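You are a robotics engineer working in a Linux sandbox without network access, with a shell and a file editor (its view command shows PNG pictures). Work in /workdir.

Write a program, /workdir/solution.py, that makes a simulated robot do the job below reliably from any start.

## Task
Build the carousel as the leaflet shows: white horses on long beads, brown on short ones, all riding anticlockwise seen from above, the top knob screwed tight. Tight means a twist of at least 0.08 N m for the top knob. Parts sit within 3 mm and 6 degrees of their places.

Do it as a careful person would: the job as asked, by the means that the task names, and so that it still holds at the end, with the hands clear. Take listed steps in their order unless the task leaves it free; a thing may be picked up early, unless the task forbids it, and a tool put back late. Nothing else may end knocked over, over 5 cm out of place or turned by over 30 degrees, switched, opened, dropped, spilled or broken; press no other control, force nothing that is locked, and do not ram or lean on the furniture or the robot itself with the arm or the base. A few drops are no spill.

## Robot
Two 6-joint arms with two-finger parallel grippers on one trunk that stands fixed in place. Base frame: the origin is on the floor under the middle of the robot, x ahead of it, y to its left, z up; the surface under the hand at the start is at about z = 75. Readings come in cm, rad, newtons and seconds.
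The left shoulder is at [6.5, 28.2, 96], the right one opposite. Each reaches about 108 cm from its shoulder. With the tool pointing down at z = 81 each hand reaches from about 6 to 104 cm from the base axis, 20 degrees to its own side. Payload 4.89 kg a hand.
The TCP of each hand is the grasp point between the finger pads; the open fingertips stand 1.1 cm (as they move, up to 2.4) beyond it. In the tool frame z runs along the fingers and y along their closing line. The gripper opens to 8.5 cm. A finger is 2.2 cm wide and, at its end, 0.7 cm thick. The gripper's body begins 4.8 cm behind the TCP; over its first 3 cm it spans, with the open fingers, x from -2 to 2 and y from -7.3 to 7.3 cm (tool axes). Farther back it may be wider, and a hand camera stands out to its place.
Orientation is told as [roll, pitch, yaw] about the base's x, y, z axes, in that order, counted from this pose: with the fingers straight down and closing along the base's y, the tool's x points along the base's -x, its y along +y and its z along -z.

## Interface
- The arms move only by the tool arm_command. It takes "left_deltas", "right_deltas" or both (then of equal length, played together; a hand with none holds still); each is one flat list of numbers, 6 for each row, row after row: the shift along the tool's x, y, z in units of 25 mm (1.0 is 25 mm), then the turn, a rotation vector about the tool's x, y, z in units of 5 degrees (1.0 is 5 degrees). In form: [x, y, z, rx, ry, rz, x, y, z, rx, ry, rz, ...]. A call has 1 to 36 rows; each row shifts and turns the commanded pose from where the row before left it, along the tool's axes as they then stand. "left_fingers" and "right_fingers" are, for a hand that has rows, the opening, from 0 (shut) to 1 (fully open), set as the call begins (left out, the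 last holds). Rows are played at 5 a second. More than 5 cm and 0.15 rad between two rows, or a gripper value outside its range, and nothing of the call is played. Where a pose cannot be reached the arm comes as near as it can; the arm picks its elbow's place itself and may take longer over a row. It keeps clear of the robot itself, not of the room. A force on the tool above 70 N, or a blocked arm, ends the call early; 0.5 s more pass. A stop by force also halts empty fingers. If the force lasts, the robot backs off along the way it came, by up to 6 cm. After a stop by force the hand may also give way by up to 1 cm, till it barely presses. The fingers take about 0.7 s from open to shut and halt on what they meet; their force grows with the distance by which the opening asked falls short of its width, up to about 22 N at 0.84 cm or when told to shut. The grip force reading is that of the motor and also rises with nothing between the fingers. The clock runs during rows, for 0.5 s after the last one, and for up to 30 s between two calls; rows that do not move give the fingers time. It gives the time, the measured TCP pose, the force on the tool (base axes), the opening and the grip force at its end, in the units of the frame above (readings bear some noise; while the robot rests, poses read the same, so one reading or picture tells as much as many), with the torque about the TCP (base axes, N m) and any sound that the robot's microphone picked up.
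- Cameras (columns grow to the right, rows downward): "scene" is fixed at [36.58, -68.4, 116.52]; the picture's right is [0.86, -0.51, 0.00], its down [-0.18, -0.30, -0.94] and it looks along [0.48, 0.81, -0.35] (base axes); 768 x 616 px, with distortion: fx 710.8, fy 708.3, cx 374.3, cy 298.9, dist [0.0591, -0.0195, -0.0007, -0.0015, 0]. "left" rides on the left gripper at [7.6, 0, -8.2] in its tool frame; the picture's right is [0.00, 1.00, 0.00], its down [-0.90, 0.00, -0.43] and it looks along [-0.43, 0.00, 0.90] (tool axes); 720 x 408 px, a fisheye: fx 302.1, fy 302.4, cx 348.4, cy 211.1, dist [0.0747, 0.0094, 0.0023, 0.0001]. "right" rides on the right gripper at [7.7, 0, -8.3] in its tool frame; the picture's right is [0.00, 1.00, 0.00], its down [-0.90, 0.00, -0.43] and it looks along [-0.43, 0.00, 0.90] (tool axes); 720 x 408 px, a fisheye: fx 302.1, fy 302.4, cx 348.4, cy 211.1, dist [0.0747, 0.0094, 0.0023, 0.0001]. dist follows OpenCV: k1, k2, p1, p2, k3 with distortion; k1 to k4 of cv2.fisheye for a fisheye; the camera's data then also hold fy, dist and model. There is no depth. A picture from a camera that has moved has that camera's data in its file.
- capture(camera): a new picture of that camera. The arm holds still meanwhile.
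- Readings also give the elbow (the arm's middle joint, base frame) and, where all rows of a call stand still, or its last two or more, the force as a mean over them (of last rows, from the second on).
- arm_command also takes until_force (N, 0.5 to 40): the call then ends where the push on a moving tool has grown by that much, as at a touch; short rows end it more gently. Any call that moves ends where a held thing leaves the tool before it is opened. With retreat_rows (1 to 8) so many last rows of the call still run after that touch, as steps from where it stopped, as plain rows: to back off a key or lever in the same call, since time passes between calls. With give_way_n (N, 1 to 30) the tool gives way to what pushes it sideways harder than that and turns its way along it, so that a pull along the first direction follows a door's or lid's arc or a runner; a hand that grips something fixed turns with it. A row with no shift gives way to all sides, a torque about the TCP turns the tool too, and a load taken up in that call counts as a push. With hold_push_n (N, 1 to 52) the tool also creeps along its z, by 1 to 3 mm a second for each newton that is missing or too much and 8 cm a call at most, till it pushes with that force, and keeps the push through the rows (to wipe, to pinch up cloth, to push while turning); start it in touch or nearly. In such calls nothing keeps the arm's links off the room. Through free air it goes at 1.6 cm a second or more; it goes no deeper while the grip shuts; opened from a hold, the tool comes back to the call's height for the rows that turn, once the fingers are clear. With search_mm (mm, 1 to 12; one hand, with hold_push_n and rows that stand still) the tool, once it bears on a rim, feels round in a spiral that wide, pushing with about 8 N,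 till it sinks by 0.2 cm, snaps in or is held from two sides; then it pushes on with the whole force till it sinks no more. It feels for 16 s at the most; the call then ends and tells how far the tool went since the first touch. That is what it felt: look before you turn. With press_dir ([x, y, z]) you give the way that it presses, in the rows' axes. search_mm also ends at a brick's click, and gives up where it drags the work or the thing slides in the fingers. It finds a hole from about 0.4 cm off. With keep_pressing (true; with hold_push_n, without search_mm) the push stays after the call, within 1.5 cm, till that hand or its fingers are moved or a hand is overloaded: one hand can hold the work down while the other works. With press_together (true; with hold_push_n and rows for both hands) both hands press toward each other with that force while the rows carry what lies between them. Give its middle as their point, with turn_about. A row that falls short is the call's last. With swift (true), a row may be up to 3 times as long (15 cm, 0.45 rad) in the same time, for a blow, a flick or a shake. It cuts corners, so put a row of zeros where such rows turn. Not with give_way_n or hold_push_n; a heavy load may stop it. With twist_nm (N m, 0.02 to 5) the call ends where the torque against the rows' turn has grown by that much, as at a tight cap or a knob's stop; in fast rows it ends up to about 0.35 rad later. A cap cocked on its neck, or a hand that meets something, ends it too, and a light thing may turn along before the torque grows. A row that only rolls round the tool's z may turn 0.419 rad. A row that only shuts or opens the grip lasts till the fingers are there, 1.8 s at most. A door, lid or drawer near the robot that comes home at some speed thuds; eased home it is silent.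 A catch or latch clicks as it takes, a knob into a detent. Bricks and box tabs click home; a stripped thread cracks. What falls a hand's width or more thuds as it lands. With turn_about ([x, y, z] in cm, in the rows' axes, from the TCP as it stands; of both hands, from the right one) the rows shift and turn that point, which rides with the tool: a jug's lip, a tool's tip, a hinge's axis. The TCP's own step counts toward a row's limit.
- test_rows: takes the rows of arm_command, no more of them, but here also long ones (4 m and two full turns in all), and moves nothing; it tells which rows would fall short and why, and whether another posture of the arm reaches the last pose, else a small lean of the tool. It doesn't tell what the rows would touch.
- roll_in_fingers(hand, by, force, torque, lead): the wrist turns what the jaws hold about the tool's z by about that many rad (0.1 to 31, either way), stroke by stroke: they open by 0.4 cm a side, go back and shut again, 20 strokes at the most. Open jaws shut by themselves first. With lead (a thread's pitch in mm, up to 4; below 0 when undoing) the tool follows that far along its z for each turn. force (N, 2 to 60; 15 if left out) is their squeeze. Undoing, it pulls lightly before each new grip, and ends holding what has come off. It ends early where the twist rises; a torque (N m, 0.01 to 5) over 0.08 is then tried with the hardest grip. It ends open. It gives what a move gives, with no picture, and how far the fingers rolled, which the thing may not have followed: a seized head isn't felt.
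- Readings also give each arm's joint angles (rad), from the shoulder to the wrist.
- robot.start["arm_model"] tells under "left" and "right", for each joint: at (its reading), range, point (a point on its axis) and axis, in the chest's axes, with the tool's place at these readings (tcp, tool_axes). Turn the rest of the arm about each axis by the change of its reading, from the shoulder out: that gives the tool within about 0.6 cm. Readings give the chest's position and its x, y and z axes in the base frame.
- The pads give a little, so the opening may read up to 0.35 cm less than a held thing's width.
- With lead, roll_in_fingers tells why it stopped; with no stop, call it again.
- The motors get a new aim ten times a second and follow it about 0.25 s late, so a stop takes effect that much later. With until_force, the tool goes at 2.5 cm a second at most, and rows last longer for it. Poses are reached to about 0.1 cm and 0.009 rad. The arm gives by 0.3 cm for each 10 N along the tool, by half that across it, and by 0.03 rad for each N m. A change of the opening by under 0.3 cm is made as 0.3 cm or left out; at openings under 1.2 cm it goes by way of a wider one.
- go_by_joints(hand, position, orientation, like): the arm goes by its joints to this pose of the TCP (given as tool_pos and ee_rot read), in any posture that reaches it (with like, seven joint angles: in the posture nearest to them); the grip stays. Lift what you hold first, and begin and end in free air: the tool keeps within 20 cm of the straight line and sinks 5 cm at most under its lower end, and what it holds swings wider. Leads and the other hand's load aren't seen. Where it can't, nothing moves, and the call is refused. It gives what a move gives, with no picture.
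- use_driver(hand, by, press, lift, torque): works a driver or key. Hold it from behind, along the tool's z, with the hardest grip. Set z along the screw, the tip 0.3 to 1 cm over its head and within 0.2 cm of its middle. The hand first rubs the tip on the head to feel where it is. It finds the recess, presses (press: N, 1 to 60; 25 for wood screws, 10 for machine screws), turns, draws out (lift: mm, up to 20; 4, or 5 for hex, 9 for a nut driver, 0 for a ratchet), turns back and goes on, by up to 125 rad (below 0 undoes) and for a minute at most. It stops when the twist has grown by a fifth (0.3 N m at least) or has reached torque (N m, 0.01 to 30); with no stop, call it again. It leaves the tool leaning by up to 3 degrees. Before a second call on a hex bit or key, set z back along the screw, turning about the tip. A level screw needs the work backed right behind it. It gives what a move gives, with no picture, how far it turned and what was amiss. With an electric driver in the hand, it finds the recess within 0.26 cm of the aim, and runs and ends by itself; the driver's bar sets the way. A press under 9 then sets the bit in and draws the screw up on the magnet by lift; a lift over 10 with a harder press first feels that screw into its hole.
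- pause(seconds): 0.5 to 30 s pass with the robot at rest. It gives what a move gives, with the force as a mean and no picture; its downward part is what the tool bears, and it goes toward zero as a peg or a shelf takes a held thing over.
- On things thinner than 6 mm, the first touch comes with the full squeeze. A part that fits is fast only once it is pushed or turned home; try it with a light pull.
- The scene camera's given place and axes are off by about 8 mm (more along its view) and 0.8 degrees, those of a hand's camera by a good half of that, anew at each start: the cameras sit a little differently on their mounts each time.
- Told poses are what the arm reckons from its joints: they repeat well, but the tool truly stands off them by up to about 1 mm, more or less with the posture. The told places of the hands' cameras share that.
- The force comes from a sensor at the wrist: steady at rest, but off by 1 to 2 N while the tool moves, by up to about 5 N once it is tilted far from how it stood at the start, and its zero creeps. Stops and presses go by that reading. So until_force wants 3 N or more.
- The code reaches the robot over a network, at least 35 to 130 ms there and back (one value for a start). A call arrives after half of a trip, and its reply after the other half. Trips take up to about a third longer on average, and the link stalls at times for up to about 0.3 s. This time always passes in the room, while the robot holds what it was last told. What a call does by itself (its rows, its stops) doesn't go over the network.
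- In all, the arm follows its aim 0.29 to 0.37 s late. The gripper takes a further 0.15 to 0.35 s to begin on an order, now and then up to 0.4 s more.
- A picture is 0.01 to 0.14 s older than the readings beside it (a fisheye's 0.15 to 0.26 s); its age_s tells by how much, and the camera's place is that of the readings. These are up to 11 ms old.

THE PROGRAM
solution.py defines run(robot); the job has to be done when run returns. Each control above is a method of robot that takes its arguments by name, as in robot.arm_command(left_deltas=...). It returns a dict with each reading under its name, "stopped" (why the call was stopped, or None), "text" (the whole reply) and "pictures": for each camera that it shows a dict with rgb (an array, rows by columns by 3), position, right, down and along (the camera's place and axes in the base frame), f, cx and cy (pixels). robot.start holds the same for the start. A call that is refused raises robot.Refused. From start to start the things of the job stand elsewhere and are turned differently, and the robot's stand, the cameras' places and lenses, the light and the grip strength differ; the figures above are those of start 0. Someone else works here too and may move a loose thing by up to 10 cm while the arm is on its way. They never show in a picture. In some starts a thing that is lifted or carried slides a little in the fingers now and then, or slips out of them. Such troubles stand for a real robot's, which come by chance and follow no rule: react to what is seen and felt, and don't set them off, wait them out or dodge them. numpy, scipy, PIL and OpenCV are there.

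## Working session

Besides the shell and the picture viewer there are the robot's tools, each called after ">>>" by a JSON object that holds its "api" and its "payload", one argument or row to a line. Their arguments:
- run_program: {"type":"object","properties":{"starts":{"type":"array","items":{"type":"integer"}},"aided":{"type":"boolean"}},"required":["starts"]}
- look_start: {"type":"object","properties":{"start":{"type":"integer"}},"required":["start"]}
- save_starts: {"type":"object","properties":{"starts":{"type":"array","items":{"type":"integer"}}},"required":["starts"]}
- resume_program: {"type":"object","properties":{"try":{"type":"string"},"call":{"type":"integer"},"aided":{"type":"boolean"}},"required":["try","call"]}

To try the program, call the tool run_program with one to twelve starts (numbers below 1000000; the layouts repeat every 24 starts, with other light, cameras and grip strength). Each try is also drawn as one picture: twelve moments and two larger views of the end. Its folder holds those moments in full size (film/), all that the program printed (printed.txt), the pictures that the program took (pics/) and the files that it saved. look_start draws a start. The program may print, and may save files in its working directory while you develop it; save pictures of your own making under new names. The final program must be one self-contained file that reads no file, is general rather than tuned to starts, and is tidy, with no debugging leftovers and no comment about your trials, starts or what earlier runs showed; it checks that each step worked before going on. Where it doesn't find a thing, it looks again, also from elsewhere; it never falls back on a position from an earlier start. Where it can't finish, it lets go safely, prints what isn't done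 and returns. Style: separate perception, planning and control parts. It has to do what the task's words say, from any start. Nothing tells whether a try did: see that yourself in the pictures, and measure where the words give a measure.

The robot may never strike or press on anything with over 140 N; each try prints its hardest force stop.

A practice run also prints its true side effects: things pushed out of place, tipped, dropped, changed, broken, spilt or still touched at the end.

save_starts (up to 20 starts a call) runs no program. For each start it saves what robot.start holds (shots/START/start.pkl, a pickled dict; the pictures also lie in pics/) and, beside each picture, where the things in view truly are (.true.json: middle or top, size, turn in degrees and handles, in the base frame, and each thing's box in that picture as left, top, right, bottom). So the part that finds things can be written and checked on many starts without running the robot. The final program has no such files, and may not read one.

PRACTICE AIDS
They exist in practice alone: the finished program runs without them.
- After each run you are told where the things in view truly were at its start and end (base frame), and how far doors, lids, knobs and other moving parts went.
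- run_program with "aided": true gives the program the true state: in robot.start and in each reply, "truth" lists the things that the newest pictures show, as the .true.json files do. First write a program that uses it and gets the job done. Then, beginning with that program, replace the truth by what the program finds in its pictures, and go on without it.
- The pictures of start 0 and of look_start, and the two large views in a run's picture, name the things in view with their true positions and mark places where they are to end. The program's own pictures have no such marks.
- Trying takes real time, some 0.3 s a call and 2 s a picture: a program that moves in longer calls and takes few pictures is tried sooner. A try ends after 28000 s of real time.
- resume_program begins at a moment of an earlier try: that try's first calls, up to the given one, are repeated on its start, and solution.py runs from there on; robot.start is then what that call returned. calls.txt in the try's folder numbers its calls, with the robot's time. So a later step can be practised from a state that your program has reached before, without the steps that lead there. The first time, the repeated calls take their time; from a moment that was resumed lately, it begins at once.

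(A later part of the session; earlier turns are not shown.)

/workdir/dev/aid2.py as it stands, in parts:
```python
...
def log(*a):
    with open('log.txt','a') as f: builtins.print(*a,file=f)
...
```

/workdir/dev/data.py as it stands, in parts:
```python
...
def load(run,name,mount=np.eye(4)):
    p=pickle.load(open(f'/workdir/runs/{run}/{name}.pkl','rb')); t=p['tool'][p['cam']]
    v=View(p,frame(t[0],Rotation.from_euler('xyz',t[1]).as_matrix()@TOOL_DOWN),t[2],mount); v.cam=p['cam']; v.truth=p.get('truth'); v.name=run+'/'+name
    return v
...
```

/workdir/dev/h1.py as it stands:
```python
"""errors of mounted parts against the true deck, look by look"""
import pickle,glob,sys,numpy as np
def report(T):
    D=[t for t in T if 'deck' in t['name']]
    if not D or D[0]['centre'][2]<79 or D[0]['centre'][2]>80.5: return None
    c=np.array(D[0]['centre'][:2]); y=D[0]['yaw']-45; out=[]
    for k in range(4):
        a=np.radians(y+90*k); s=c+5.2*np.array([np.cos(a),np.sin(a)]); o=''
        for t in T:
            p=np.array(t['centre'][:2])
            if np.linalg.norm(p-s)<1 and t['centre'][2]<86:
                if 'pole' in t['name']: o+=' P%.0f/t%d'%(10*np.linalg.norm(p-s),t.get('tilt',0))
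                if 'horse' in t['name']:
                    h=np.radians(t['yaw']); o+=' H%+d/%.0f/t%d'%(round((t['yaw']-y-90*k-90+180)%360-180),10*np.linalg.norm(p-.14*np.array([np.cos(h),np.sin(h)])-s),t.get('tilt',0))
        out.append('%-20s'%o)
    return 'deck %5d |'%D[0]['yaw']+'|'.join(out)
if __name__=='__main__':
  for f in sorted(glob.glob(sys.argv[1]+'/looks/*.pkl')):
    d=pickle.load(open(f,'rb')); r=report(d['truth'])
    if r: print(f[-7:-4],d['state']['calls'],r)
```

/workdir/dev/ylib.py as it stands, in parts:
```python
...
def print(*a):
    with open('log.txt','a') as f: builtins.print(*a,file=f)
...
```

```bash
cd /workdir; for s in 68 55 49 70; do echo "=== $s"; grep "TROUBLE\|STRAIGHTEN\|TWIST\|FETCH\|ASIDE\|DRAG\|Traceback\|slid\|swung" runs/015_start$s/log.txt | cut -c1-125; python dev/h1.py runs/015_start$s | tail -1; done
```

```text
=== 68
FETCH white horse [96.47  6.59 77.79] left (-53, 40) w 2.3 open 3.5 cost 1.5 [-0.69  1.37  4.23]
ASIDE white horse [66.04 12.5  75.9 ] (145, 39) cost 1.6
FETCH brown horse [98.11 17.15 75.74] left (-18, 31) w 5.1 open 6.5 cost 2.2 [-1.17  0.32  4.33]
ASIDE brown horse [62.55 31.79 76.65] (-29, 32) cost 8.9
FETCH short bead [96.92 -5.7  75.88] right (-179, -45) w 1.8 open 3.3 cost 1.0 [-1.72 -0.04  4.16]
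TROUBLE Mislaid a part is no longer where it was seen
FETCH short bead [98.57 -1.62 75.7 ] right (-168, -45) w 1.8 open 3.3 cost 1.2 [-1.68 -0.36  4.16]
TROUBLE Trouble a part stands differently than it seemed
FETCH short bead [98.57 -1.59 75.9 ] right (-4, 45) w 1.8 open 3.3 cost 1.6 [-1.72  0.12  4.16]
ASIDE short bead [ 66.04 -16.5   75.9 ] (-162, -44) cost 2.4
FETCH deck [89.42 34.01 77.58] left (-12, 50) w 3.2 open 4.7 cost 0.5 [-1.86  0.4   4.08]
FETCH column [65.83 20.87 80.09] left (156, 30) w 2.7 open 4.2 cost 0.2 [ 1.06 -0.47  4.35]
TROUBLE Mislaid the column slipped out of the fingers
FETCH column [65.92 20.86 80.09] left (156, 30) w 2.7 open 4.2 cost 0.2 [ 1.06 -0.47  4.35]
   slid? [sup 0.73 n 54] [-0.17  0.1  -2.  ] [-0.03 -0.15 -0.03]
FETCH pole [74.08 29.51 81.19] left (-156, 30) w 0.8 open 2.3 cost 0.2 [1.06 0.47 4.35]
DRAG 2 left (0, 30) [49.72 49.72] 0.0 cost 0.5
FETCH pole [74.   24.54 81.2 ] left (-156, 30) w 0.8 open 2.3 cost 0.2 [1.06 0.47 4.35]
DRAG 1 left (0, 30) [92.33 92.33] 0.0 cost 0.5
FETCH pole [73.99 19.55 81.19] left (-24, 30) w 0.8 open 2.3 cost 0.2 [-1.06  0.47  4.35]
   slid? [sup 0.74 n 22] [-0.08  0.07 -0.25] [ 0.32  0.21 -0.01]
DRAG 0 left (0, 30) [90.63 90.63] 0.0 cost 0.5
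FETCH pole [73.99 14.56 81.18] left (12, 30) w 0.8 open 2.3 cost 0.2 [-1.14 -0.24  4.35]
FETCH long bead [70.05 -8.8  77.41] right (36, 38) w 1.8 open 3.3 cost 0.6 [-1.19 -0.86  4.25]
FETCH short bead [ 65.96 -16.54  76.58] right (-168, 38) w 1.8 open 3.3 cost 0.7 [1.43 0.3  4.25]
DRAG 2 left (-60, 30) [89.32 89.32] 0.0 cost 0.6
FETCH long bead [ 74.04 -20.63  77.41] right (-12, 38) w 1.8 open 3.3 cost 1.0 [-1.43  0.3   4.25]
DRAG 1 left (-60, 30) [90.56 90.56] 0.0 cost 0.6
FETCH short bead [68.49  4.78 76.59] left (-72, 38) w 1.8 open 3.3 cost 1.5 [-0.45  1.39  4.25]
FETCH white horse [66.03 12.38 78.7 ] left (6, 50) w 5.1 open 6.6 cost 0.8 [-3.43 -0.37  2.89]
FETCH brown horse [65.09 30.51 76.65] left (-25, -30) w 5.1 open 6.6 cost 0.7 [ 1.06 -0.49  4.35]
DRAG 0 left (-60, 30) [89.64 89.64] 0.0 cost 0.9
FETCH white horse [87.   21.63 78.69] left (-101, 50) w 5.1 open 6.6 cost 1.2 [0.64 3.39 2.89]
FETCH brown horse [69.26 -1.44 78.7 ] left (-117, 0) w 1.5 open 3.0 cost 0.1 [ 0.  -0.   4.5]
ASIDE brown horse [70.04  1.5  75.9 ] (144, 0) cost 0.8
TROUBLE Mislaid the brown horse slipped out of the fingers
DRAG 3 left (-60, 30) [111.24 111.24] 0.0 cost 0.9
FETCH brown horse [69.48 -0.39 78.7 ] right (119, 50) w 5.1 open 6.6 cost 1.1 [ 1.65 -3.03  2.89]
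FETCH canopy [ 86.61 -23.14  78.09] right (24, 30) w 2.8 open 4.3 cost 0.5 [-1.06 -0.47  4.35]
FETCH knob [ 74.01 -26.63  77.8 ] right (-180, 30) w 2.8 open 4.3 cost 0.3 [ 1.16 -0.    4.35]
   TWIST [0.24 0.19 0.26 0.21 0.2  0.13 0.21 0.16] [0.03 0.03 0.03 0.01 0.02 0.02] 0.17166666666666663
110 662 deck    20 | P3/t4 H-2/2/t0     | P2/t1 H-3/1/t0     | H-1/2/t0 P3/t4     | P2/t2 H-1/2/t0     
=== 55
FETCH white horse [98.38  7.1  75.75] left (152, -32) w 5.1 open 6.5 cost 1.8 [-1.08  0.56  4.33]
   slid? [sup 0.45 n 244] [0.   0.08 0.21] [-0.08  0.14  0.16]
   swung? [sup 0.45 n 244] [0.   0.07 0.2 ] [-0.04  0.2   0.06]
ASIDE white horse [62.24  4.5  76.65] (164, -32) cost 7.9
FETCH long bead [ 96.07 -12.71  76.49] right (-180, -30) w 1.8 open 3.3 cost 0.6 [-1.16  0.    4.35]
ASIDE long bead [64.89 -6.4  75.9 ] (-168, -30) cost 2.2
FETCH deck [86.37 21.99 77.59] left (-24, 50) w 3.2 open 4.7 cost 0.6 [0.  0.  4.5]
FETCH column [70.22 10.75 80.1 ] left (0, 30) w 2.7 open 4.2 cost 0.2 [-1.16 -0.    4.35]
FETCH pole [73.92 19.47 81.2 ] left (-24, 30) w 0.8 open 2.3 cost 0.2 [-1.06  0.47  4.35]
DRAG 1 right (36, 30) [71. 71.] 0.0 cost 0.5
FETCH pole [73.92  4.53 81.19] right (48, 30) w 0.8 open 2.3 cost 0.2 [-0.78 -0.87  4.35]
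DRAG 0 right (0, 30) [91. 91.] 0.0 cost 0.5
FETCH pole [73.92 14.49 81.2 ] left (-36, 30) w 0.8 open 2.3 cost 0.2 [-0.94  0.68  4.35]
DRAG 3 right (0, 30) [91.02 91.02] 0.0 cost 0.5
FETCH pole [73.93  9.48 81.19] left (-36, 30) w 0.8 open 2.3 cost 0.2 [-0.94  0.68  4.35]
FETCH short bead [89.19  4.99 76.6 ] left (-36, 38) w 1.8 open 3.3 cost 1.6 [-1.19  0.86  4.25]
FETCH long bead [ 65.18 -33.01  77.39] right (-180, 38) w 1.8 open 3.3 cost 0.5 [ 1.47 -0.    4.25]
FETCH short bead [ 96.93 -17.08  75.88] right (-172, -38) w 1.8 open 3.3 cost 0.8 [-1.45 -0.2   4.25]
ASIDE short bead [ 65.89 -32.4   75.9 ] (18, 52) cost 3.2
DRAG 1 left (-60, 30) [90.41 90.41] 0.0 cost 0.5
FETCH short bead [ 65.93 -32.36  76.6 ] right (-180, 38) w 1.8 open 3.3 cost 0.7 [ 1.47 -0.    4.25]
DRAG 0 left (-60, 30) [90.88 90.88] 0.0 cost 0.6
FETCH long bead [64.93 -6.36 77.4 ] left (-12, 38) w 1.8 open 3.3 cost 0.6 [-1.43  0.3   4.25]
FETCH brown horse [ 67.24 -23.78  78.69] right (97, 50) w 5.1 open 6.6 cost 1.1 [ 0.43 -3.42  2.89]
FETCH white horse [64.88  3.61 76.65] right (-16, -30) w 5.1 open 6.6 cost 0.8 [ 1.12 -0.32  4.35]
DRAG 3 left (-60, 30) [90.2 90.2] 0.0 cost 0.8
FETCH brown horse [ 70.59 -10.2   78.71] left (-46, 50) w 5.1 open 6.6 cost 0.8 [-2.4   2.48  2.89]
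DRAG 2 left (-60, 30) [89.35 89.35] 0.0 cost 0.8
FETCH white horse [ 67.89 -17.32  78.7 ] right (123, 50) w 5.1 open 6.6 cost 0.9 [ 1.85 -2.91  2.89]
FETCH canopy [ 86.4  -32.92  78.07] right (-24, 30) w 2.8 open 4.3 cost 0.5 [-1.06  0.47  4.35]
FETCH knob [ 73.89 -36.44  77.79] right (168, 30) w 2.8 open 4.3 cost 0.3 [ 1.14 -0.24  4.35]
   TWIST [0.31 0.26 0.27 0.24 0.26 0.19 0.28 0.25] [0.05 0.04 0.06 0.07 0.06 0.06] 0.19166666666666665
074 527 deck   180 | H+0/1/t0 P1/t0     | P1/t2 H+2/1/t0     | H+3/2/t0 P1/t1     | P2/t3 H+1/2/t0     
=== 49
FETCH brown horse [91.62 11.61 78.69] left (-19, 45) w 5.1 open 6.6 cost 2.3 [-3.01  1.04  3.18]
TROUBLE Trouble the part can't be set down as it is held
FETCH deck [86.36 27.01 77.59] left (-24, 50) w 3.2 open 4.7 cost 0.6 [0.  0.  4.5]
FETCH column [64.53 14.36 80.1 ] left (168, 30) w 2.7 open 4.2 cost 0.2 [ 1.14 -0.24  4.35]
FETCH pole [73.93 24.53 81.21] left (-168, 30) w 0.8 open 2.3 cost 0.2 [1.14 0.24 4.35]
DRAG 2 right (0, 30) [39.97 39.97] 0.0 cost 0.5
FETCH pole [73.91 19.52 81.2 ] left (-24, 30) w 0.8 open 2.3 cost 0.2 [-1.06  0.47  4.35]
DRAG 1 right (0, 30) [90.55 90.55] 0.0 cost 0.5
FETCH pole [73.91 14.53 81.2 ] left (-36, 30) w 0.8 open 2.3 cost 0.2 [-0.94  0.68  4.35]
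DRAG 0 right (0, 30) [89.08 89.08] 0.0 cost 0.5
FETCH pole [73.9   9.55 81.19] left (0, 30) w 0.8 open 2.3 cost 0.2 [-1.16 -0.    4.35]
FETCH long bead [ 73.94 -25.44  77.4 ] right (-12, 38) w 1.8 open 3.3 cost 0.9 [-1.43  0.3   4.25]
FETCH short bead [66.23 -1.33 76.6 ] right (0, 38) w 1.8 open 3.3 cost 0.8 [-1.47 -0.    4.25]
DRAG 2 left (-60, 30) [91.9 91.9] 0.0 cost 0.6
FETCH long bead [ 92.56 -16.54  77.4 ] right (84, 38) w 1.8 open 3.3 cost 1.2 [-0.15 -1.46  4.25]
DRAG 1 left (-60, 30) [89.62 89.62] 0.0 cost 0.6
FETCH short bead [ 97.62 -10.35  75.7 ] right (0, 38) w 1.8 open 3.3 cost 1.1 [0.  0.  4.5]
TROUBLE Mislaid a part is no longer where it was seen
FETCH short bead [ 97.59 -10.33  75.7 ] right (48, 38) w 1.8 open 3.3 cost 1.0 [-0.98 -1.09  4.25]
FETCH white horse [66.98  8.18 78.7 ] right (56, 50) w 5.1 open 6.6 cost 0.8 [-1.95 -2.84  2.89]
FETCH brown horse [ 86.08 -15.15  78.7 ] right (-151, 0) w 1.5 open 3.0 cost 0.2 [ 0.  -0.   4.5]
ASIDE brown horse [ 65.91 -17.4   75.9 ] (-120, -1) cost 0.9
FETCH brown horse [ 66.03 -17.27  78.7 ] right (150, 50) w 5.1 open 6.6 cost 0.8 [ 2.99 -1.72  2.89]
DRAG 0 left (-60, 30) [88.56 88.56] 0.0 cost 0.8
FETCH white horse [66.26 -6.89 78.7 ] right (127, 50) w 5.1 open 6.6 cost 1.0 [ 2.08 -2.75  2.89]
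FETCH brown horse [91.79 10.71 78.69] left (81, -15) w 1.5 open 3.0 cost 1.3 [0.67 4.31 1.09]
ASIDE brown horse [64.91 10.6  75.9 ] (48, -16) cost 0.9
DRAG 3 left (-60, 30) [90.29 90.29] 0.0 cost 0.9
FETCH brown horse [64.84 10.5  78.7 ] left (-42, 50) w 5.1 open 6.6 cost 0.8 [-2.56  2.31  2.89]
FETCH canopy [ 84.12 -32.95  78.08] right (-24, 30) w 2.8 open 4.3 cost 0.5 [-1.06  0.47  4.35]
FETCH knob [ 64.81 -29.68  77.29] right (79, -30) w 2.8 open 4.3 cost 0.8 [0.22 1.14 4.35]
   TWIST [0.07 0.04 0.03 0.   0.1  0.07 0.12 0.07] [-0.09 -0.09 -0.07 -0.09 -0.08 -0.09] 0.15000000000000002
096 629 deck    90 | P1/t0 H+4/1/t0     | P0/t0 H-2/1/t0     | H+7/3/t0 P2/t1     | P2/t2 H+2/2/t0     
=== 70
FETCH white horse [101.22  -4.34  77.81] right (-127, -51) w 2.3 open 3.5 cost 1.7 [-1.41 -1.34  4.06]
   slid? [sup 0.57 n 314] [ 0.32 -0.06 -0.13] [-0.62 -4.62 -0.34]
ASIDE white horse [ 71.   -26.47  75.9 ] (171, -48) cost 2.2
FETCH brown horse [103.44 -14.62  75.75] right (-147, -36) w 3.6 open 5.0 cost 3.5 [-1.2  -0.71  4.28]
ASIDE brown horse [68.66 -4.01 76.65] (-159, -36) cost 8.1
FETCH deck [94.31 28.52 77.58] left (-24, 50) w 3.2 open 4.7 cost 0.5 [-1.74  0.77  4.08]
FETCH column [76.5  28.07 80.09] left (-24, 30) w 2.7 open 4.2 cost 0.2 [-1.06  0.47  4.35]
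FETCH pole [78.97 24.57 81.19] left (-24, 30) w 0.8 open 2.3 cost 0.2 [-1.06  0.47  4.35]
DRAG 2 left (0, 30) [75.18 75.18] 0.0 cost 0.5
FETCH pole [79.02 19.56 81.19] left (-24, 30) w 0.8 open 2.3 cost 0.2 [-1.06  0.47  4.35]
DRAG 1 left (0, 30) [90.75 90.75] 0.0 cost 0.5
FETCH pole [79.01 14.56 81.19] left (-36, 30) w 0.8 open 2.3 cost 0.2 [-0.94  0.68  4.35]
DRAG 0 left (0, 30) [90.34 90.34] 0.0 cost 0.5
FETCH pole [79.01  9.54 81.19] left (-36, 30) w 0.8 open 2.3 cost 0.2 [-0.94  0.68  4.35]
FETCH long bead [ 69.89 -35.32  77.39] right (168, 38) w 1.8 open 3.3 cost 0.5 [ 1.43 -0.3   4.25]
FETCH short bead [72.21 11.38 76.59] left (-36, 38) w 1.8 open 3.3 cost 0.8 [-1.19  0.86  4.25]
DRAG 2 left (-60, 45) [90.69 90.69] 0.0 cost 0.7
FETCH long bead [ 80.29 -17.02  77.4 ] right (120, 38) w 1.8 open 3.3 cost 0.8 [ 0.73 -1.27  4.25]
DRAG 1 left (-60, 45) [91.87 91.87] 0.0 cost 0.7
FETCH short bead [ 87.81 -17.4   76.6 ] right (96, 38) w 1.8 open 3.3 cost 1.1 [ 0.15 -1.46  4.25]
FETCH white horse [ 71.14 -26.36  78.7 ] right (126, 50) w 5.1 open 6.6 cost 0.9 [ 2.03 -2.79  2.89]
FETCH brown horse [70.02 -6.44 76.65] right (-59, -38) w 5.1 open 6.6 cost 0.9 [ 0.76 -1.25  4.25]
DRAG 0 left (-60, 45) [91.46 91.46] 0.0 cost 1.0
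FETCH white horse [ 69.18 -16.97  78.7 ] right (135, 50) w 5.1 open 6.6 cost 0.9 [ 2.42 -2.45  2.89]
DRAG 3 left (-60, 45) [111.47 111.47] 0.0 cost 1.0
FETCH brown horse [77.22 -0.5  78.69] right (67, 50) w 5.1 open 6.6 cost 1.0 [-1.33 -3.18  2.89]
FETCH canopy [ 91.58 -28.01  78.08] right (-24, 30) w 2.8 open 4.3 cost 0.5 [-1.06  0.47  4.35]
FETCH knob [ 79.02 -31.54  77.8 ] right (-24, 30) w 2.8 open 4.3 cost 0.3 [-1.06  0.47  4.35]
   TWIST [0.24 0.22 0.39 0.35 0.34 0.33 0.34 0.33] [0.09 0.1  0.12 0.09 0.11 0.1 ] 0.245
071 510 deck   109 | P1/t0 H-1/1/t0     | P1/t1 H+0/1/t0     | H+0/2/t0 P1/t1     | P4/t3 H-1/3/t0     
```

View /workdir/runs/015_start49/film.png

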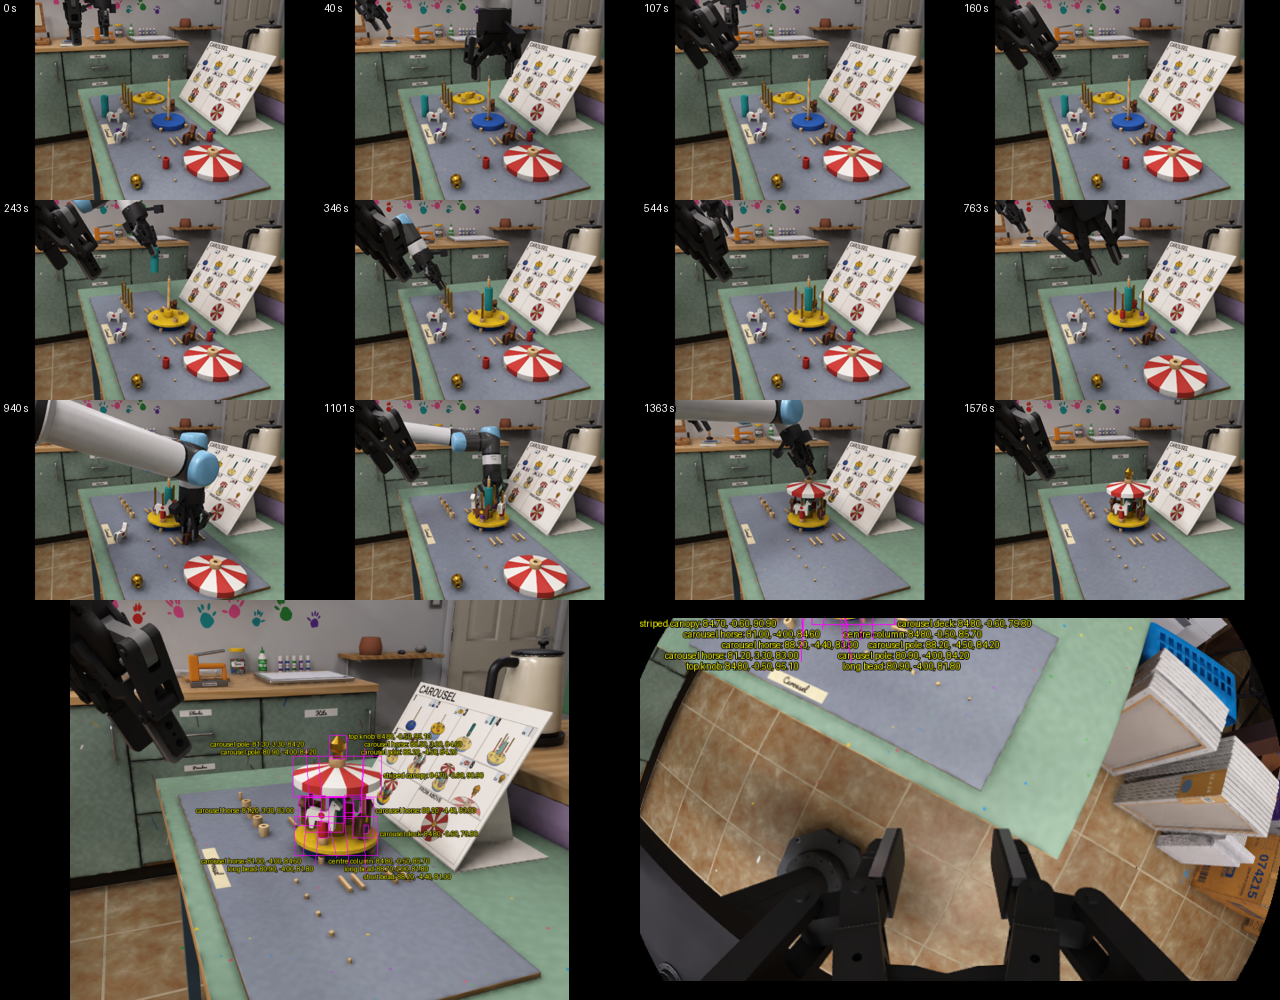

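```bash
cd /workdir; cat > dev/h2.py <<'E'
"""pole/horse errors per look, keyed to sockets that follow the deck's unwrapped turn, with the events between"""
import pickle,glob,sys,numpy as np,re
run=sys.argv[1]; ev={}; cur=[]
for l in open(run+'/log.txt'):
    if l.startswith(('FETCH','DRAG','TROUBLE','LINE')): cur.append(' '.join(l.split()[:3] if l[0]=='F' else l.split()[:5]))
    if l.startswith('   LOOK'): ev[int(l.split()[1])]=cur; cur=[]
last=None; pend=[]
for f in sorted(glob.glob(run+'/looks/*.pkl')):
    d=pickle.load(open(f,'rb')); T=d['truth']; n=int(f[-7:-4]); pend+=ev.get(n,[])
    D=[t for t in T if 'deck' in t['name']]
    if not D or not 79<D[0]['centre'][2]<80.5: continue
    c=np.array(D[0]['centre'][:2]); y=D[0]['yaw']-45; out=[]
    for k in range(4):
        a=np.radians(y+90*k); r=np.array([np.cos(a),np.sin(a)]); tg=np.array([-r[1],r[0]]); s=c+5.2*r; o={}
        for t in T:
            p=np.array(t['centre'][:2])
            if np.linalg.norm(p-s)<1 and t['centre'][2]<86:
                if 'pole' in t['name']: o[0]='P%+.0f%+.0f/t%d'%(10*(p-s)@r,10*(p-s)@tg,t.get('tilt',0))
                if 'bead' in t['name']: o[1]='b'
                if 'horse' in t['name']: o[2]='H%+d'%round((t['yaw']-y-90*k-90+180)%360-180)
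        out.append('%-16s'%' '.join(o[i] for i in sorted(o)))
    if any(o.strip() for o in out) and n>=int(sys.argv[2]): print(n,'%4d'%D[0]['yaw'],'|'.join(out),'; '.join(pend)[:70])
    pend=[]
E
python dev/h2.py runs/015_start68 40; echo; python dev/h2.py runs/015_start49 60; echo;  python dev/h2.py runs/015_start70 45
```

```text
51  130                 |P+0+1/t0        |                |                 
52  130                 |P+0+1/t0        |                |                 DRAG 2 left (0, 30)
53  178                 |P+0+0/t0        |                |                 FETCH pole [74.
54  178                 |P+0+0/t0        |                |                 LINE UP pole 1 (-33,
55  178 P-0-0/t0        |P-0-0/t0        |                |                 
56  178 P-0-0/t0        |P-0-0/t0        |                |                 DRAG 1 left (0, 30)
57  -91 P-0+0/t0        |P-0+0/t0        |                |                 FETCH pole [73.99
58  -91 P-0+0/t0        |P-0+0/t0        |                |                 LINE UP pole 0 (-36,
59  -90 P+0+0/t0        |P-0-1/t0        |                |P-0-1/t0         
60  -90 P+0+0/t0        |P-0-1/t0        |                |P-0-1/t0         DRAG 0 left (0, 30)
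61    1 P-0-0/t0        |P+0+1/t0        |                |P-1+1/t0         FETCH pole [73.99
62    1 P-0-0/t0        |P+0+1/t0        |                |P-1+1/t0         LINE UP pole 3 (9,
63    1 P-0-0/t0        |P+0+1/t0        |P+0-1/t0        |P-1+1/t0         
64    1 P-0-0/t0        |P+0+1/t0        |P+0-1/t0        |P-1+1/t0         FETCH long bead
65    1 P-0-0/t0        |P+0+1/t0        |P+0-1/t0        |P-1+1/t0         LINE UP long bead 0
66    1 P+0+1/t0        |P+0+1/t0        |P+0-1/t0        |P-1+1/t0 b       
67    1 P+0+1/t0        |P+0+1/t0        |P+0-1/t0        |P-1+1/t0 b       FETCH short bead
68    1 P+0+1/t0        |P+0+1/t0        |P+0-1/t0        |P-1+1/t0 b       LINE UP short bead 3
69    1 P-0-0/t0        |P+0+1/t0        |P+0+1/t0 b      |P-0-0/t0 b       
70    1 P-0-0/t0        |P+0+1/t0        |P+0+1/t0 b      |P-0-0/t0 b       DRAG 2 left (-60, 30)
71   90 P-0-1/t0        |P-0+1/t0        |P+0+0/t0 b      |P-0-1/t0 b       FETCH long bead
72   90 P-0-1/t0        |P-0+1/t0        |P+0+0/t0 b      |P-0-1/t0 b       LINE UP long bead 2
73   90 P-0-1/t0        |P-1-0/t1 b      |P+0+0/t0 b      |P-0-1/t0 b       
74   90 P-0-1/t0        |P-1-0/t1 b      |P+0+0/t0 b      |P-0-1/t0 b       DRAG 1 left (-60, 30)
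75 -180 P+0-0/t0        |P-1+0/t0 b      |P-0+1/t0 b      |P+0+0/t0 b       FETCH short bead
76 -180 P+0-0/t0        |P-1+0/t0 b      |P-0+1/t0 b      |P+0+0/t0 b       LINE UP short bead 1
77 -180 P+0-0/t0 b      |P-1+0/t0 b      |P-0+1/t0 b      |P+0+0/t0 b       
78 -180 P+0-0/t0 b      |P-1+0/t0 b      |P-0+1/t0 b      |P+0+0/t0 b       FETCH white horse
79 -180 P+0-0/t0 b      |P-1+0/t0 b      |P-0+1/t0 b      |P+0+0/t0 b       LINE UP white horse 2
80 -180 P+0-0/t0 b      |P+0+0/t1 b H+6  |P-0+1/t0 b      |P+0+0/t0 b       
81 -180 P+0-0/t0 b      |P+0+0/t1 b H+6  |P-0+1/t0 b      |P+0+0/t0 b       FETCH brown horse
82 -180 P+0-0/t0 b      |P+0+0/t1 b H+6  |P-0+1/t0 b      |P+0+0/t0 b       LINE UP brown horse 1
83 -180 P+0-0/t0 b H+7  |P-0+1/t1 b H+6  |P-0+1/t0 b      |P+0+0/t0 b       
84 -180 P+0-0/t0 b H+7  |P-0+1/t1 b H+6  |P-0+1/t0 b      |P+0+0/t0 b       DRAG 0 left (-60, 30)
85  -92 P-1-2/t4 b H+3  |P-0-0/t1 b H+1  |P+0+0/t0 b      |P+0+0/t0 b       FETCH white horse
86  -92 P-1-2/t4 b H+3  |P-0-0/t1 b H+1  |P+0+0/t0 b      |P+0+0/t0 b       LINE UP white horse 0
87  -91 P-0-3/t3 b H+2  |P-0-1/t1 b H+0  |P+0-1/t0 b      |P+0-2/t2 b H+2   
88  -91 P-0-3/t3 b H+2  |P-0-1/t1 b H+0  |P+0-1/t0 b      |P+0-2/t2 b H+2   FETCH brown horse
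89  -91 P-0-3/t3 b H+2  |P-0-1/t1 b H+0  |P+0-1/t0 b      |P+0-2/t2 b H+2   
90  -91 P-0-3/t3 b H+2  |P-0-1/t1 b H+0  |P+0-1/t0 b      |P+0-2/t2 b H+2   TROUBLE Mislaid the brown horse
91  -91 P-0-3/t3 b H+2  |P-0-1/t1 b H+0  |P+0-1/t0 b      |P+0-2/t2 b H+2   
92  -91 P-0-3/t3 b H+2  |P-0-1/t1 b H+0  |P+0-1/t0 b      |P+0-2/t2 b H+2   
93  -91 P-0-3/t3 b H+2  |P-0-1/t1 b H+0  |P+0-1/t0 b      |P+0-2/t2 b H+2   
94  -91 P-0-3/t3 b H+2  |P-0-1/t1 b H+0  |P+0-1/t0 b      |P+0-2/t2 b H+2   
95  -91 P-0-3/t3 b H+2  |P-0-1/t1 b H+0  |P+0-1/t0 b      |P+0-2/t2 b H+2   
96  -91 P-0-3/t3 b H+2  |P-0-1/t1 b H+0  |P+0-1/t0 b      |P+0-2/t2 b H+2   
97  -91 P-0-3/t3 b H+2  |P-0-1/t1 b H+0  |P+0-1/t0 b      |P+0-2/t2 b H+2   
98  -91 P-0-3/t3 b H+2  |P-0-1/t1 b H+0  |P+0-1/t0 b      |P+0-2/t2 b H+2   
99  -91 P-0-3/t3 b H+2  |P-0-1/t1 b H+0  |P+0-1/t0 b      |P+0-2/t2 b H+2   
100  -91 P-0-3/t3 b H+2  |P-0-1/t1 b H+0  |P+0-1/t0 b      |P+0-2/t2 b H+2   DRAG 3 left (-60, 30)
101   20 P-1-3/t4 b H-2  |P+0-1/t1 b H-3  |P-0-0/t0 b      |P-0-2/t2 b H-1   FETCH brown horse
102   20 P-1-3/t4 b H-2  |P+0-1/t1 b H-3  |P-0-0/t0 b      |P-0-2/t2 b H-1   LINE UP brown horse 3
103   20 P-1-4/t3 b H-2  |P-1-1/t1 b H-3  |P-2-0/t4 b H-1  |P+1-2/t2 b H-1   
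104   20 P-1-4/t3 b H-2  |P-1-1/t1 b H-3  |P-2-0/t4 b H-1  |P+1-2/t2 b H-1   FETCH canopy [
105   20 P-1-4/t3 b H-2  |P-1-1/t1 b H-3  |P-2-0/t4 b H-1  |P+1-2/t2 b H-1   LINE UP canopy None (39,
106   20 P-1-3/t3 b H-2  |P+0-1/t1 b H-3  |P-3-0/t4 b H-1  |P-0-2/t2 b H-1   
107   20 P-1-3/t3 b H-2  |P+0-1/t1 b H-3  |P-3-0/t4 b H-1  |P-0-2/t2 b H-1   FETCH knob [
108   20 P-1-3/t3 b H-2  |P+0-1/t1 b H-3  |P-3-0/t4 b H-1  |P-0-2/t2 b H-1   LINE UP knob None (40,
109   20 P-1-3/t4 b H-2  |P-1-1/t1 b H-3  |P-3-0/t4 b H-1  |P+1-2/t2 b H-1   
110   20 P-1-3/t4 b H-2  |P-1-1/t1 b H-3  |P-3-0/t4 b H-1  |P+1-2/t2 b H-1   

60  -89 P-0-0/t0 b      |P-0-0/t0 b      |P+0+1/t0 b      |P+0+1/t0         
61  -89 P-0-0/t0 b      |P-0-0/t0 b      |P+0+1/t0 b      |P+0+1/t0         
62  -89 P-0-0/t0 b      |P-0-0/t0 b      |P+0+1/t0 b      |P+0+1/t0         
63  -89 P-0-0/t0 b      |P-0-0/t0 b      |P+0+1/t0 b      |P+0+1/t0         
64  -89 P-0-0/t0 b      |P-0-0/t0 b      |P+0+1/t0 b      |P+0+1/t0         
65  -89 P-0-0/t0 b      |P-0-0/t0 b      |P+0+1/t0 b      |P+0+1/t0         
66  -89 P-0-0/t0 b      |P-0-0/t0 b      |P+0+1/t0 b      |P+0+1/t0         
67  -89 P-0-0/t0 b      |P-0-0/t0 b      |P+0+1/t0 b      |P+0+1/t0         FETCH short bead
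68  -89 P-0-0/t0 b      |P-0-0/t0 b      |P+0+1/t0 b      |P+0+1/t0         LINE UP short bead 1
69  -89 P-0-0/t0 b      |P+0+1/t0 b      |P+0+1/t0 b      |P-0-0/t0 b       
70  -89 P-0-0/t0 b      |P+0+1/t0 b      |P+0+1/t0 b      |P-0-0/t0 b       FETCH white horse
71  -89 P-0-0/t0 b      |P+0+1/t0 b      |P+0+1/t0 b      |P-0-0/t0 b       LINE UP white horse 2
72  -88 P-1-0/t1 b H+6  |P+0-0/t0 b      |P+0-0/t0 b      |P-0-1/t0 b       
73  -88 P-1-0/t1 b H+6  |P+0-0/t0 b      |P+0-0/t0 b      |P-0-1/t0 b       FETCH brown horse
74  -88 P-1-0/t1 b H+6  |P+0-0/t0 b      |P+0-0/t0 b      |P-0-1/t0 b       
75  -88 P-1-0/t1 b H+6  |P+0-0/t0 b      |P+0-0/t0 b      |P-0-1/t0 b       
76  -88 P-1-0/t1 b H+6  |P+0-0/t0 b      |P+0-0/t0 b      |P-0-1/t0 b       FETCH brown horse
77  -88 P-1-0/t1 b H+6  |P+0-0/t0 b      |P+0-0/t0 b      |P-0-1/t0 b       LINE UP brown horse 1
78  -89 P-0+1/t0 b H+7  |P+0+1/t0 b      |P-0-0/t0 b      |P-1-2/t3 b H+6   
79  -89 P-0+1/t0 b H+7  |P+0+1/t0 b      |P-0-0/t0 b      |P-1-2/t3 b H+6   DRAG 0 left (-60, 30)
80   -1 P-0+0/t0 b H+3  |P+0-1/t0 b      |P+0-1/t0 b      |P-2-3/t4 b H+4   FETCH white horse
81   -1 P-0+0/t0 b H+3  |P+0-1/t0 b      |P+0-1/t0 b      |P-2-3/t4 b H+4   LINE UP white horse 0
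82    0 P-0-1/t0 b H+2  |P+0+0/t0 b      |P+0-1/t1 b H+2  |P-1-3/t3 b H+4   
83    0 P-0-1/t0 b H+2  |P+0+0/t0 b      |P+0-1/t1 b H+2  |P-1-3/t3 b H+4   FETCH brown horse
84    0 P-0-1/t0 b H+2  |P+0+0/t0 b      |P+0-1/t1 b H+2  |P-1-3/t3 b H+4   
85    0 P-0-1/t0 b H+2  |P+0+0/t0 b      |P+0-1/t1 b H+2  |P-1-3/t3 b H+4   
86    0 P-0-1/t0 b H+2  |P+0+0/t0 b      |P+0-1/t1 b H+2  |P-1-3/t3 b H+4   DRAG 3 left (-60, 30)
87   89 P-0+0/t0 b H+2  |P+0+1/t0 b      |P+0-1/t0 b H+2  |P-2-3/t4 b H+2   FETCH brown horse
88   89 P-0+0/t0 b H+2  |P+0+1/t0 b      |P+0-1/t0 b H+2  |P-2-3/t4 b H+2   LINE UP brown horse 3
89   89 P-0+0/t0 b H+2  |P+0+1/t0 b H+1  |P+0-1/t1 b H+2  |P-0-3/t3 b H+2   
90   89 P-0+0/t0 b H+2  |P+0+1/t0 b H+1  |P+0-1/t1 b H+2  |P-0-3/t3 b H+2   FETCH canopy [
91   89 P-0+0/t0 b H+2  |P+0+1/t0 b H+1  |P+0-1/t1 b H+2  |P-0-3/t3 b H+2   LINE UP canopy None (-3,
92   89 P-0+0/t0 b H+2  |P+0+1/t0 b H+1  |P+0-1/t0 b H+2  |P-0-3/t3 b H+2   
93   89 P-0+0/t0 b H+2  |P+0+1/t0 b H+1  |P+0-1/t0 b H+2  |P-0-3/t3 b H+2   FETCH knob [
94   89 P-0+0/t0 b H+2  |P+0+1/t0 b H+1  |P+0-1/t0 b H+2  |P-0-3/t3 b H+2   LINE UP knob None (39,
95   90 P-0-1/t0 b H+4  |P+0-0/t0 b H-2  |P-0-2/t1 b H+7  |P-1-1/t2 b H+2   
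96   90 P-0-1/t0 b H+4  |P+0-0/t0 b H-2  |P-0-2/t1 b H+7  |P-1-1/t2 b H+2   

45  178 P+0+0/t0        |P-0-0/t0 b      |P-0+1/t0 b      |P+0+0/t0         LINE UP long bead 2
46  178 P+0+0/t0 b      |P-0-0/t0 b      |P-0+1/t0 b      |P+0+0/t0         
47  178 P+0+0/t0 b      |P-0-0/t0 b      |P-0+1/t0 b      |P+0+0/t0         DRAG 1 left (-60, 45)
48  -91 P-0+0/t0 b      |P+0-1/t0 b      |P+0-1/t0 b      |P+0+1/t0         FETCH short bead
49  -91 P-0+0/t0 b      |P+0-1/t0 b      |P+0-1/t0 b      |P-0+0/t0         LINE UP short bead 1
50  -91 P-0+0/t0 b      |P+0-1/t0 b      |P+0-1/t0 b      |P+0+1/t0 b       
51  -91 P-0+0/t0 b      |P+0-1/t0 b      |P+0-1/t0 b      |P+0+1/t0 b       FETCH white horse
52  -91 P-0+0/t0 b      |P+0-1/t0 b      |P+0-1/t0 b      |P+0+1/t0 b       LINE UP white horse 2
53  -91 P-2-1/t1 b H+7  |P-0+0/t0 b      |P+0-1/t0 b      |P+0-1/t0 b       
54  -91 P-2-1/t1 b H+7  |P-0+0/t0 b      |P+0-1/t0 b      |P+0-1/t0 b       FETCH brown horse
55  -91 P-2-1/t1 b H+7  |P-0+0/t0 b      |P+0-1/t0 b      |P+0-1/t0 b       LINE UP brown horse 1
56  -92 P-1+0/t1 b H+7  |P+0+0/t0 b      |P+0+0/t0 b      |P-1+0/t1 b H+6   
57  -92 P-1+0/t1 b H+7  |P+0+0/t0 b      |P+0+0/t0 b      |P-1+0/t1 b H+6   DRAG 0 left (-60, 45)
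58   -2 P-1+0/t2 b H+2  |P+0+0/t0 b      |P-0-0/t0 b      |P-1-2/t4 b H+4   FETCH white horse
59   -2 P-1+0/t2 b H+2  |P+0+0/t0 b      |P-0-0/t0 b      |P-1-2/t4 b H+4   LINE UP white horse 0
60   -2 P-2-0/t1 b H+2  |P-0+1/t0 b      |P+0+0/t1 b H+4  |P-1-2/t3 b H+4   
61   -2 P-2-0/t1 b H+2  |P-0+1/t0 b      |P+0+0/t1 b H+4  |P-1-2/t3 b H+4   DRAG 3 left (-60, 45)
62  109 P-1-1/t1 b H-1  |P+0-0/t0 b      |P+1-1/t1 b H+0  |P-1-4/t4 b H+0   FETCH brown horse
63  109 P-1-1/t1 b H-1  |P+0-0/t0 b      |P+1-1/t1 b H+0  |P-1-4/t4 b H+0   LINE UP brown horse 3
64  109 P-1-1/t1 b H-1  |P-1-1/t1 b H+0  |P-0-1/t1 b H+0  |P-1-3/t4 b H-1   
65  109 P-1-1/t1 b H-1  |P-1-1/t1 b H+0  |P-0-1/t1 b H+0  |P-1-3/t4 b H-1   FETCH canopy [
66  109 P-1-1/t1 b H-1  |P-1-1/t1 b H+0  |P-0-1/t1 b H+0  |P-2-2/t4 b H-1   LINE UP canopy None (3,
67  109 P-1-1/t0 b H-1  |P-1-1/t1 b H+0  |P+1-1/t1 b H+0  |P-1-3/t3 b H-1   
68  109 P-1-1/t0 b H-1  |P-1-1/t1 b H+0  |P+1-1/t1 b H+0  |P-1-3/t3 b H-1   FETCH knob [
69  109 P-1-1/t0 b H-1  |P-1-1/t1 b H+0  |P+1-1/t1 b H+0  |P-1-3/t3 b H-1   LINE UP knob None (3,
70  109 P-1-1/t0 b H-1  |P-1-1/t1 b H+0  |P+1-1/t1 b H+0  |P-1-3/t3 b H-1   
71  109 P-1-1/t0 b H-1  |P-1-1/t1 b H+0  |P+1-1/t1 b H+0  |P-1-3/t3 b H-1   
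```

```bash
cd /workdir; awk '/^FETCH knob/{f=1} f' runs/015_start49/log.txt | grep -v "sup 0.00 n 0" | cut -c1-200 | head -48; echo; awk '/^FETCH brown/{f=1} /^FETCH deck/{exit} f' runs/015_start49/log.txt | grep -v "sup 0.00 n 0\|cand\|LOOK [12][0-9].*cpu [0-9]* $" | cut -c1-200 | head -22
```

```text
FETCH knob [ 64.81 -29.68  77.29] right (79, -30) w 2.8 open 4.3 cost 0.8 [0.22 1.14 4.35]
      .603 r t 1230.0 n 39 [ 65.19 -27.8   83.27] e [ 0.   -0.07  0.14] F [ 1.3 -0.6 -0.5] -0.07 w 4.41 right_fin  
   LOOK 93 call 605 cpu 73 knob [64.9, -29.8, 77.3] y-10 t90 z75.7; bead [81.1, -4.2, 81.8] y-81 t0 z80.3; pole [81.1, -4.2, 84.2] y-177 t0 z78.9
   examine knob [sup 0.77 n 84] [ 0.13 -0.11 -0.02]
      .606 r t 1232.2 n 1 [ 65.31 -27.84  83.15] e [-0.   -0.    0.05] F [ 0.5 -0.8 -0.9] -0.01 w 4.41   
      .607 r t 1235.0 n 10 [ 65.15 -29.07  78.78] e [ 0.06 -0.09  0.02] F [ 1.  -0.8 -0.6] -0.04 w 4.41 until_for  
      .608 r t 1235.9 n 1 [ 65.08 -28.94  78.78] e [ 0.04 -0.03  0.04] F [ 1.  -0.9 -0.9] -0.04 w 4.41   
      .609 r t 1237.9 n 1 [ 65.08 -28.94  78.77] e [ 0.03 -0.02  0.02] F [ 1.3 -1.1 -0.7] -0.06 w 2.75 right_fin  
      .610 r t 1239.3 n 3 [ 65.08 -28.9   81.35] e [0.03 0.02 0.  ] F [ 1.3 -0.5 -1.3] -0.08 w 2.75   
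LINE UP knob None (39, 60) cost 0.5 open 4.2 [-1.75 -1.42  3.9 ] 8
      .611 r t 1245.1 n 25 [79.8  -4.78 97.8 ] e [ 0.03  0.01 -0.06] F [-0.9  2.5 -1.9] -0.38 w 2.75   
   LOOK 94 call 613 cpu 73 knob [81.0, -3.9, 96.9] y-131 t0 z95.0; canopy [84.9, -0.5, 90.9] y-68 t0 z88.7; horse [81.2, -4.2, 84.6] y-44 t0 z81.8
   held knob [sup 0.78 n 70] [-0.02 -0.05  0.01] [ 0.63  0.6  -0.  ]
   spindle [sup 0.71 n 122] [84.91 -0.49 94.19]
      .614 r t 1247.9 n 3 [83.73 -1.52 97.47] e [ 0.04 -0.02 -0.06] F [-0.6  2.6 -1.4] -0.37 w 2.75   
      .615 r t 1248.8 n 1 [83.72 -1.52 97.22] e [ 0.03 -0.02  0.04] F [-0.6  2.8 -1.8] -0.37 w 2.75   
      .616 r t 1249.8 n 1 [83.72 -1.52 97.18] e [ 0.06 -0.02  0.05] F [-0.3  2.7 -2. ] -0.34 w 2.75   
      .617 r t 1251.7 n 6 [83.72 -1.46 96.54] e [0.05 0.04 0.1 ] F [0.  4.2 0.9] -0.48 w 2.75 until_for  
   peck [0. 0. 0.] depth 0.38 [ 0.04  0.05 -0.38]
      .618 r t 1252.7 n 1 [83.74 -1.45 96.89] e [0.05 0.05 0.06] F [-0.9  3.5 -1.9] -0.48 w 2.75 until_for  
      .619 r t 1253.6 n 1 [83.71 -1.58 96.79] e [ 0.06 -0.03  0.01] F [-0.6  2.8 -2.2] -0.38 w 2.75   
      .620 r t 1254.6 n 1 [83.64 -1.44 96.76] e [ 0.01  0.03 -0.07] F [-0.2  2.5 -1. ] -0.37 w 2.75   
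      .621 r t 1255.5 n 1 [83.7  -1.57 96.88] e [ 0.02 -0.04 -0.01] F [-0.3  3.  -1.9] -0.35 w 2.75   
      .622 r t 1257.5 n 6 [83.68 -1.51 96.55] e [-0.01 -0.01  0.22] F [-0.9  2.8  2.2] -0.36 w 2.75 until_for  
   home [-0.01 -0.01  0.02]
      .623 r t 1259.5 n 1 [83.68 -1.52 96.55] e [-0.01 -0.02  0.18] F [-0.9  2.6 -1.8] -0.37 w 4.16 right_fin  
      .624 r t 1261.0 n 4 [ 81.85  -2.99 100.18] e [-0.09 -0.06 -0.11] F [-0.5  3.6 -2. ] -0.46 w 4.16   
   LOOK 95 call 626 cpu 73 knob [84.9, -0.6, 95.7] y-131 t0 z93.8; canopy [84.8, -0.6, 90.9] y-69 t0 z88.7; column [84.9, -0.5, 85.7] y-174 t0 z81.5
   seated knob [sup 0.79 n 76] [ 0.02  0.04 -0.11] [-0.15  0.44 -0.  ]
WORLD call 626 [84.91 -0.49 75.9 ] 
      .627 r t 1270.0 n 34 [ 84.9   -0.43 100.57] e [-0.01  0.06 -0.13] F [-0.6  2.3  0.8] -0.1 w 4.16 right_fin  
   LOOK 96 call 629 cpu 73 knob [84.9, -0.6, 95.7] y-131 t0 z93.8; canopy [84.8, -0.6, 90.9] y-69 t0 z88.7; column [84.9, -0.5, 85.7] y-174 t0 z81.5
   spindle [sup 0.81 n 138] [84.81 -0.5  94.23]
      .630 r t 1273.7 n 8 [84.86 -0.48 96.72] e [0.05 0.02 0.02] F [-0.4  2.4  0.5] -0.08 w 4.16 until_for  
      .631 r t 1274.7 n 1 [84.86 -0.48 96.73] e [0.04 0.02 0.02] F [-0.6  2.3  0.5] -0.09 w 4.16 right_fin  
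      .632 r t 1275.8 n 2 [84.86 -0.48 96.73] e [0.05 0.02 0.03] F [-0.5  2.3  0.5] -0.09 w 4.16   
      .633 r t 1277.8 n 1 [84.88 -0.49 96.71] e [0.06 0.01 0.01] F [-1.2  1.8  1.1] -0.12 w 2.75 right_fin  
      .634 r t 1280.2 n 8 [84.86 -0.49 96.71] e [0.04 0.02 0.  ] F [1.1 2.  2.2] -0.16 w 2.75 hold_push,press_dir,twist_nm  
      .635 r t 1282.6 n 8 [84.87 -0.48 96.7 ] e [ 0.01  0.05 -0.01] F [1.3 1.3 2.5] -0.02 w 2.75 hold_push,press_dir,twist_nm  
      .636 r t 1285.0 n 8 [84.85 -0.52 96.68] e [-0.02  0.01 -0.02] F [1.8 1.8 1.8] 0.04 w 2.75 hold_push,press_dir,twist_nm  
   stroke height 96.67 press 2.5 [-0.16, -0.02, 0.04] False
      .637 r t 1286.3 n 1 [84.78 -0.58 96.54] e [-0.07 -0.06 -0.14] F [ 0.1 -0.1 -1. ] 0.02 w 4.33 right_fin  
      .638 r t 1290.7 n 18 [84.69 -0.54 96.62] e [-0.12 -0.04 -0.05] F [0.  2.8 0. ] -0.05 w 4.33   
      .639 r t 1291.7 n 1 [84.88 -0.51 96.58] e [ 0.04 -0.02 -0.1 ] F [-1.   2.1 -0.3] -0.11 w 4.33   
      .640 r t 1293.7 n 1 [84.88 -0.5  96.56] e [ 0.03 -0.   -0.11] F [-0.6  2.  -0.1] -0.1 w 2.75 right_fin  
      .641 r t 1296.0 n 8 [84.86 -0.53 96.56] e [ 0.01 -0.   -0.09] F [0.7 2.1 2.3] -0.16 w 2.75 hold_push,press_dir,twist_nm  
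      .642 r t 1298.4 n 8 [84.9  -0.53 96.54] e [ 0.07  0.03 -0.02] F [0.4 1.2 2.7] -0.05 w 2.75 hold_push,press_dir,twist_nm  
      .643 r t 1301.1 n 8 [84.82 -0.58 96.55] e [-0.04  0.    0.01] F [1.5 1.6 0. ] 0.05 w 2.75 hold_push,press_dir,twist_nm  

FETCH brown horse [91.62 11.61 78.69] left (-19, 45) w 5.1 open 6.6 cost 2.3 [-3.01  1.04  3.18]
      .35 l t 78.9 n 19 [87.37 13.57 81.54] e [-0.05 -0.01 -0.06] F [2.7 1.1 0. ] -0.19 w 6.64 left_fing  
   LOOK 10 call 37 cpu 18 horse [91.8, 11.5, 78.7] y-109 t0 z75.9; deck [86.5, 27.0, 77.6] y-90 t0 z75.9; pole [74.0, 14.5, 81.2] y-90 t0 z75.9
   examine brown horse [sup 0.80 n 246] [ 0.   -0.06 -0.02]
      .38 l t 81.2 n 1 [87.35 13.58 81.55] e [-0.07  0.06 -0.03] F [ 2.7  1.4 -0.4] -0.22 w 6.64   
      .39 l t 84.0 n 10 [90.4  12.51 78.38] e [-0.03  0.03 -0.02] F [ 3.1  0.8 -0.6] -0.19 w 6.64 until_for  
      .40 l t 86.0 n 1 [90.42 12.5  78.41] e [-0.    0.01  0.02] F [ 2.8  0.5 -0.2] -0.16 w 5.08 left_fing  
      .41 l t 87.3 n 3 [90.38 12.49 80.95] e [-0.04  0.   -0.05] F [ 3.4  0.8 -1.1] -0.21 w 5.08   
   LOOK 11 call 43 cpu 19 horse [91.8, 11.5, 81.4] y-109 t3 z78.4; deck [86.5, 27.0, 77.6] y-90 t0 z75.9; pole [74.0, 14.5, 81.2] y-90 t0 z75.9
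   held brown horse [sup 0.84 n 240] [0.13 0.04 0.05] [-1.63 -2.38  0.12]
TROUBLE Trouble the part can't be set down as it is held
   LOOK 12 call 45 cpu 19 horse [91.8, 11.5, 81.4] y-109 t3 z78.4; deck [86.5, 27.0, 77.6] y-90 t0 z75.9; pole [74.0, 14.5, 81.2] y-90 t0 z75.9
   held brown horse [sup 0.84 n 240] [ 0. -0.  0.] [-0.01 -0.05 -0.01]
   LOOK 13 call 47 cpu 19 horse [91.8, 11.5, 81.4] y-109 t3 z78.4; deck [86.5, 27.0, 77.6] y-90 t0 z75.9; pole [74.0, 14.5, 81.2] y-90 t0 z75.9
   held brown horse [sup 0.84 n 240] [ 0.  0. -0.] [ 0.02 -0.05 -0.01]
      .48 l t 93.9 n 15 [90.47 12.49 78.37] e [0.06 0.   3.37] F [2.8 0.8 0.1] -0.19 w 5.08 until_for stopped in row 9 (left hand): the force on the tool changed by as much 
      .49 l t 95.5 n 1 [90.47 12.49 78.38] e [0.   0.   0.01] F [ 2.6  0.9 -0.2] -0.18 w 6.49 left_fing  
      .50 l t 96.8 n 3 [90.33 12.43 82.85] e [-0.14 -0.06 -0.02] F [ 2.8  0.9 -0.6] -0.19 w 6.49   
      .51 l t 101.2 n 18 [ 52.99  38.88 108.12] e [-0.01 -0.12  0.12] F [ 1.7 -0.4 -0.6] -0.04 w 6.49   
      .52 l t 106.5 n 23 [ 63.25  22.34 106.59] e [-0.08 -0.03  0.03] F [0.4 0.1 0.5] 0.0 w 8.48 left_fing  
      .55 l t 111.0 n 12 [ 73.1   21.89 101.19] e [ 0.04  0.04 -0.02] F [-0.1 -0.5 -0.3] 0.0 w 8.48 left_fing  
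   LOOK 15 call 57 cpu 19 pole [74.0, 19.5, 81.2] y-90 t0 z75.9; pole [74.0, 24.5, 81.2] y-90 t0 z75.9; pole [74.0, 14.5, 81.2] y-90 t0 z75.9
```

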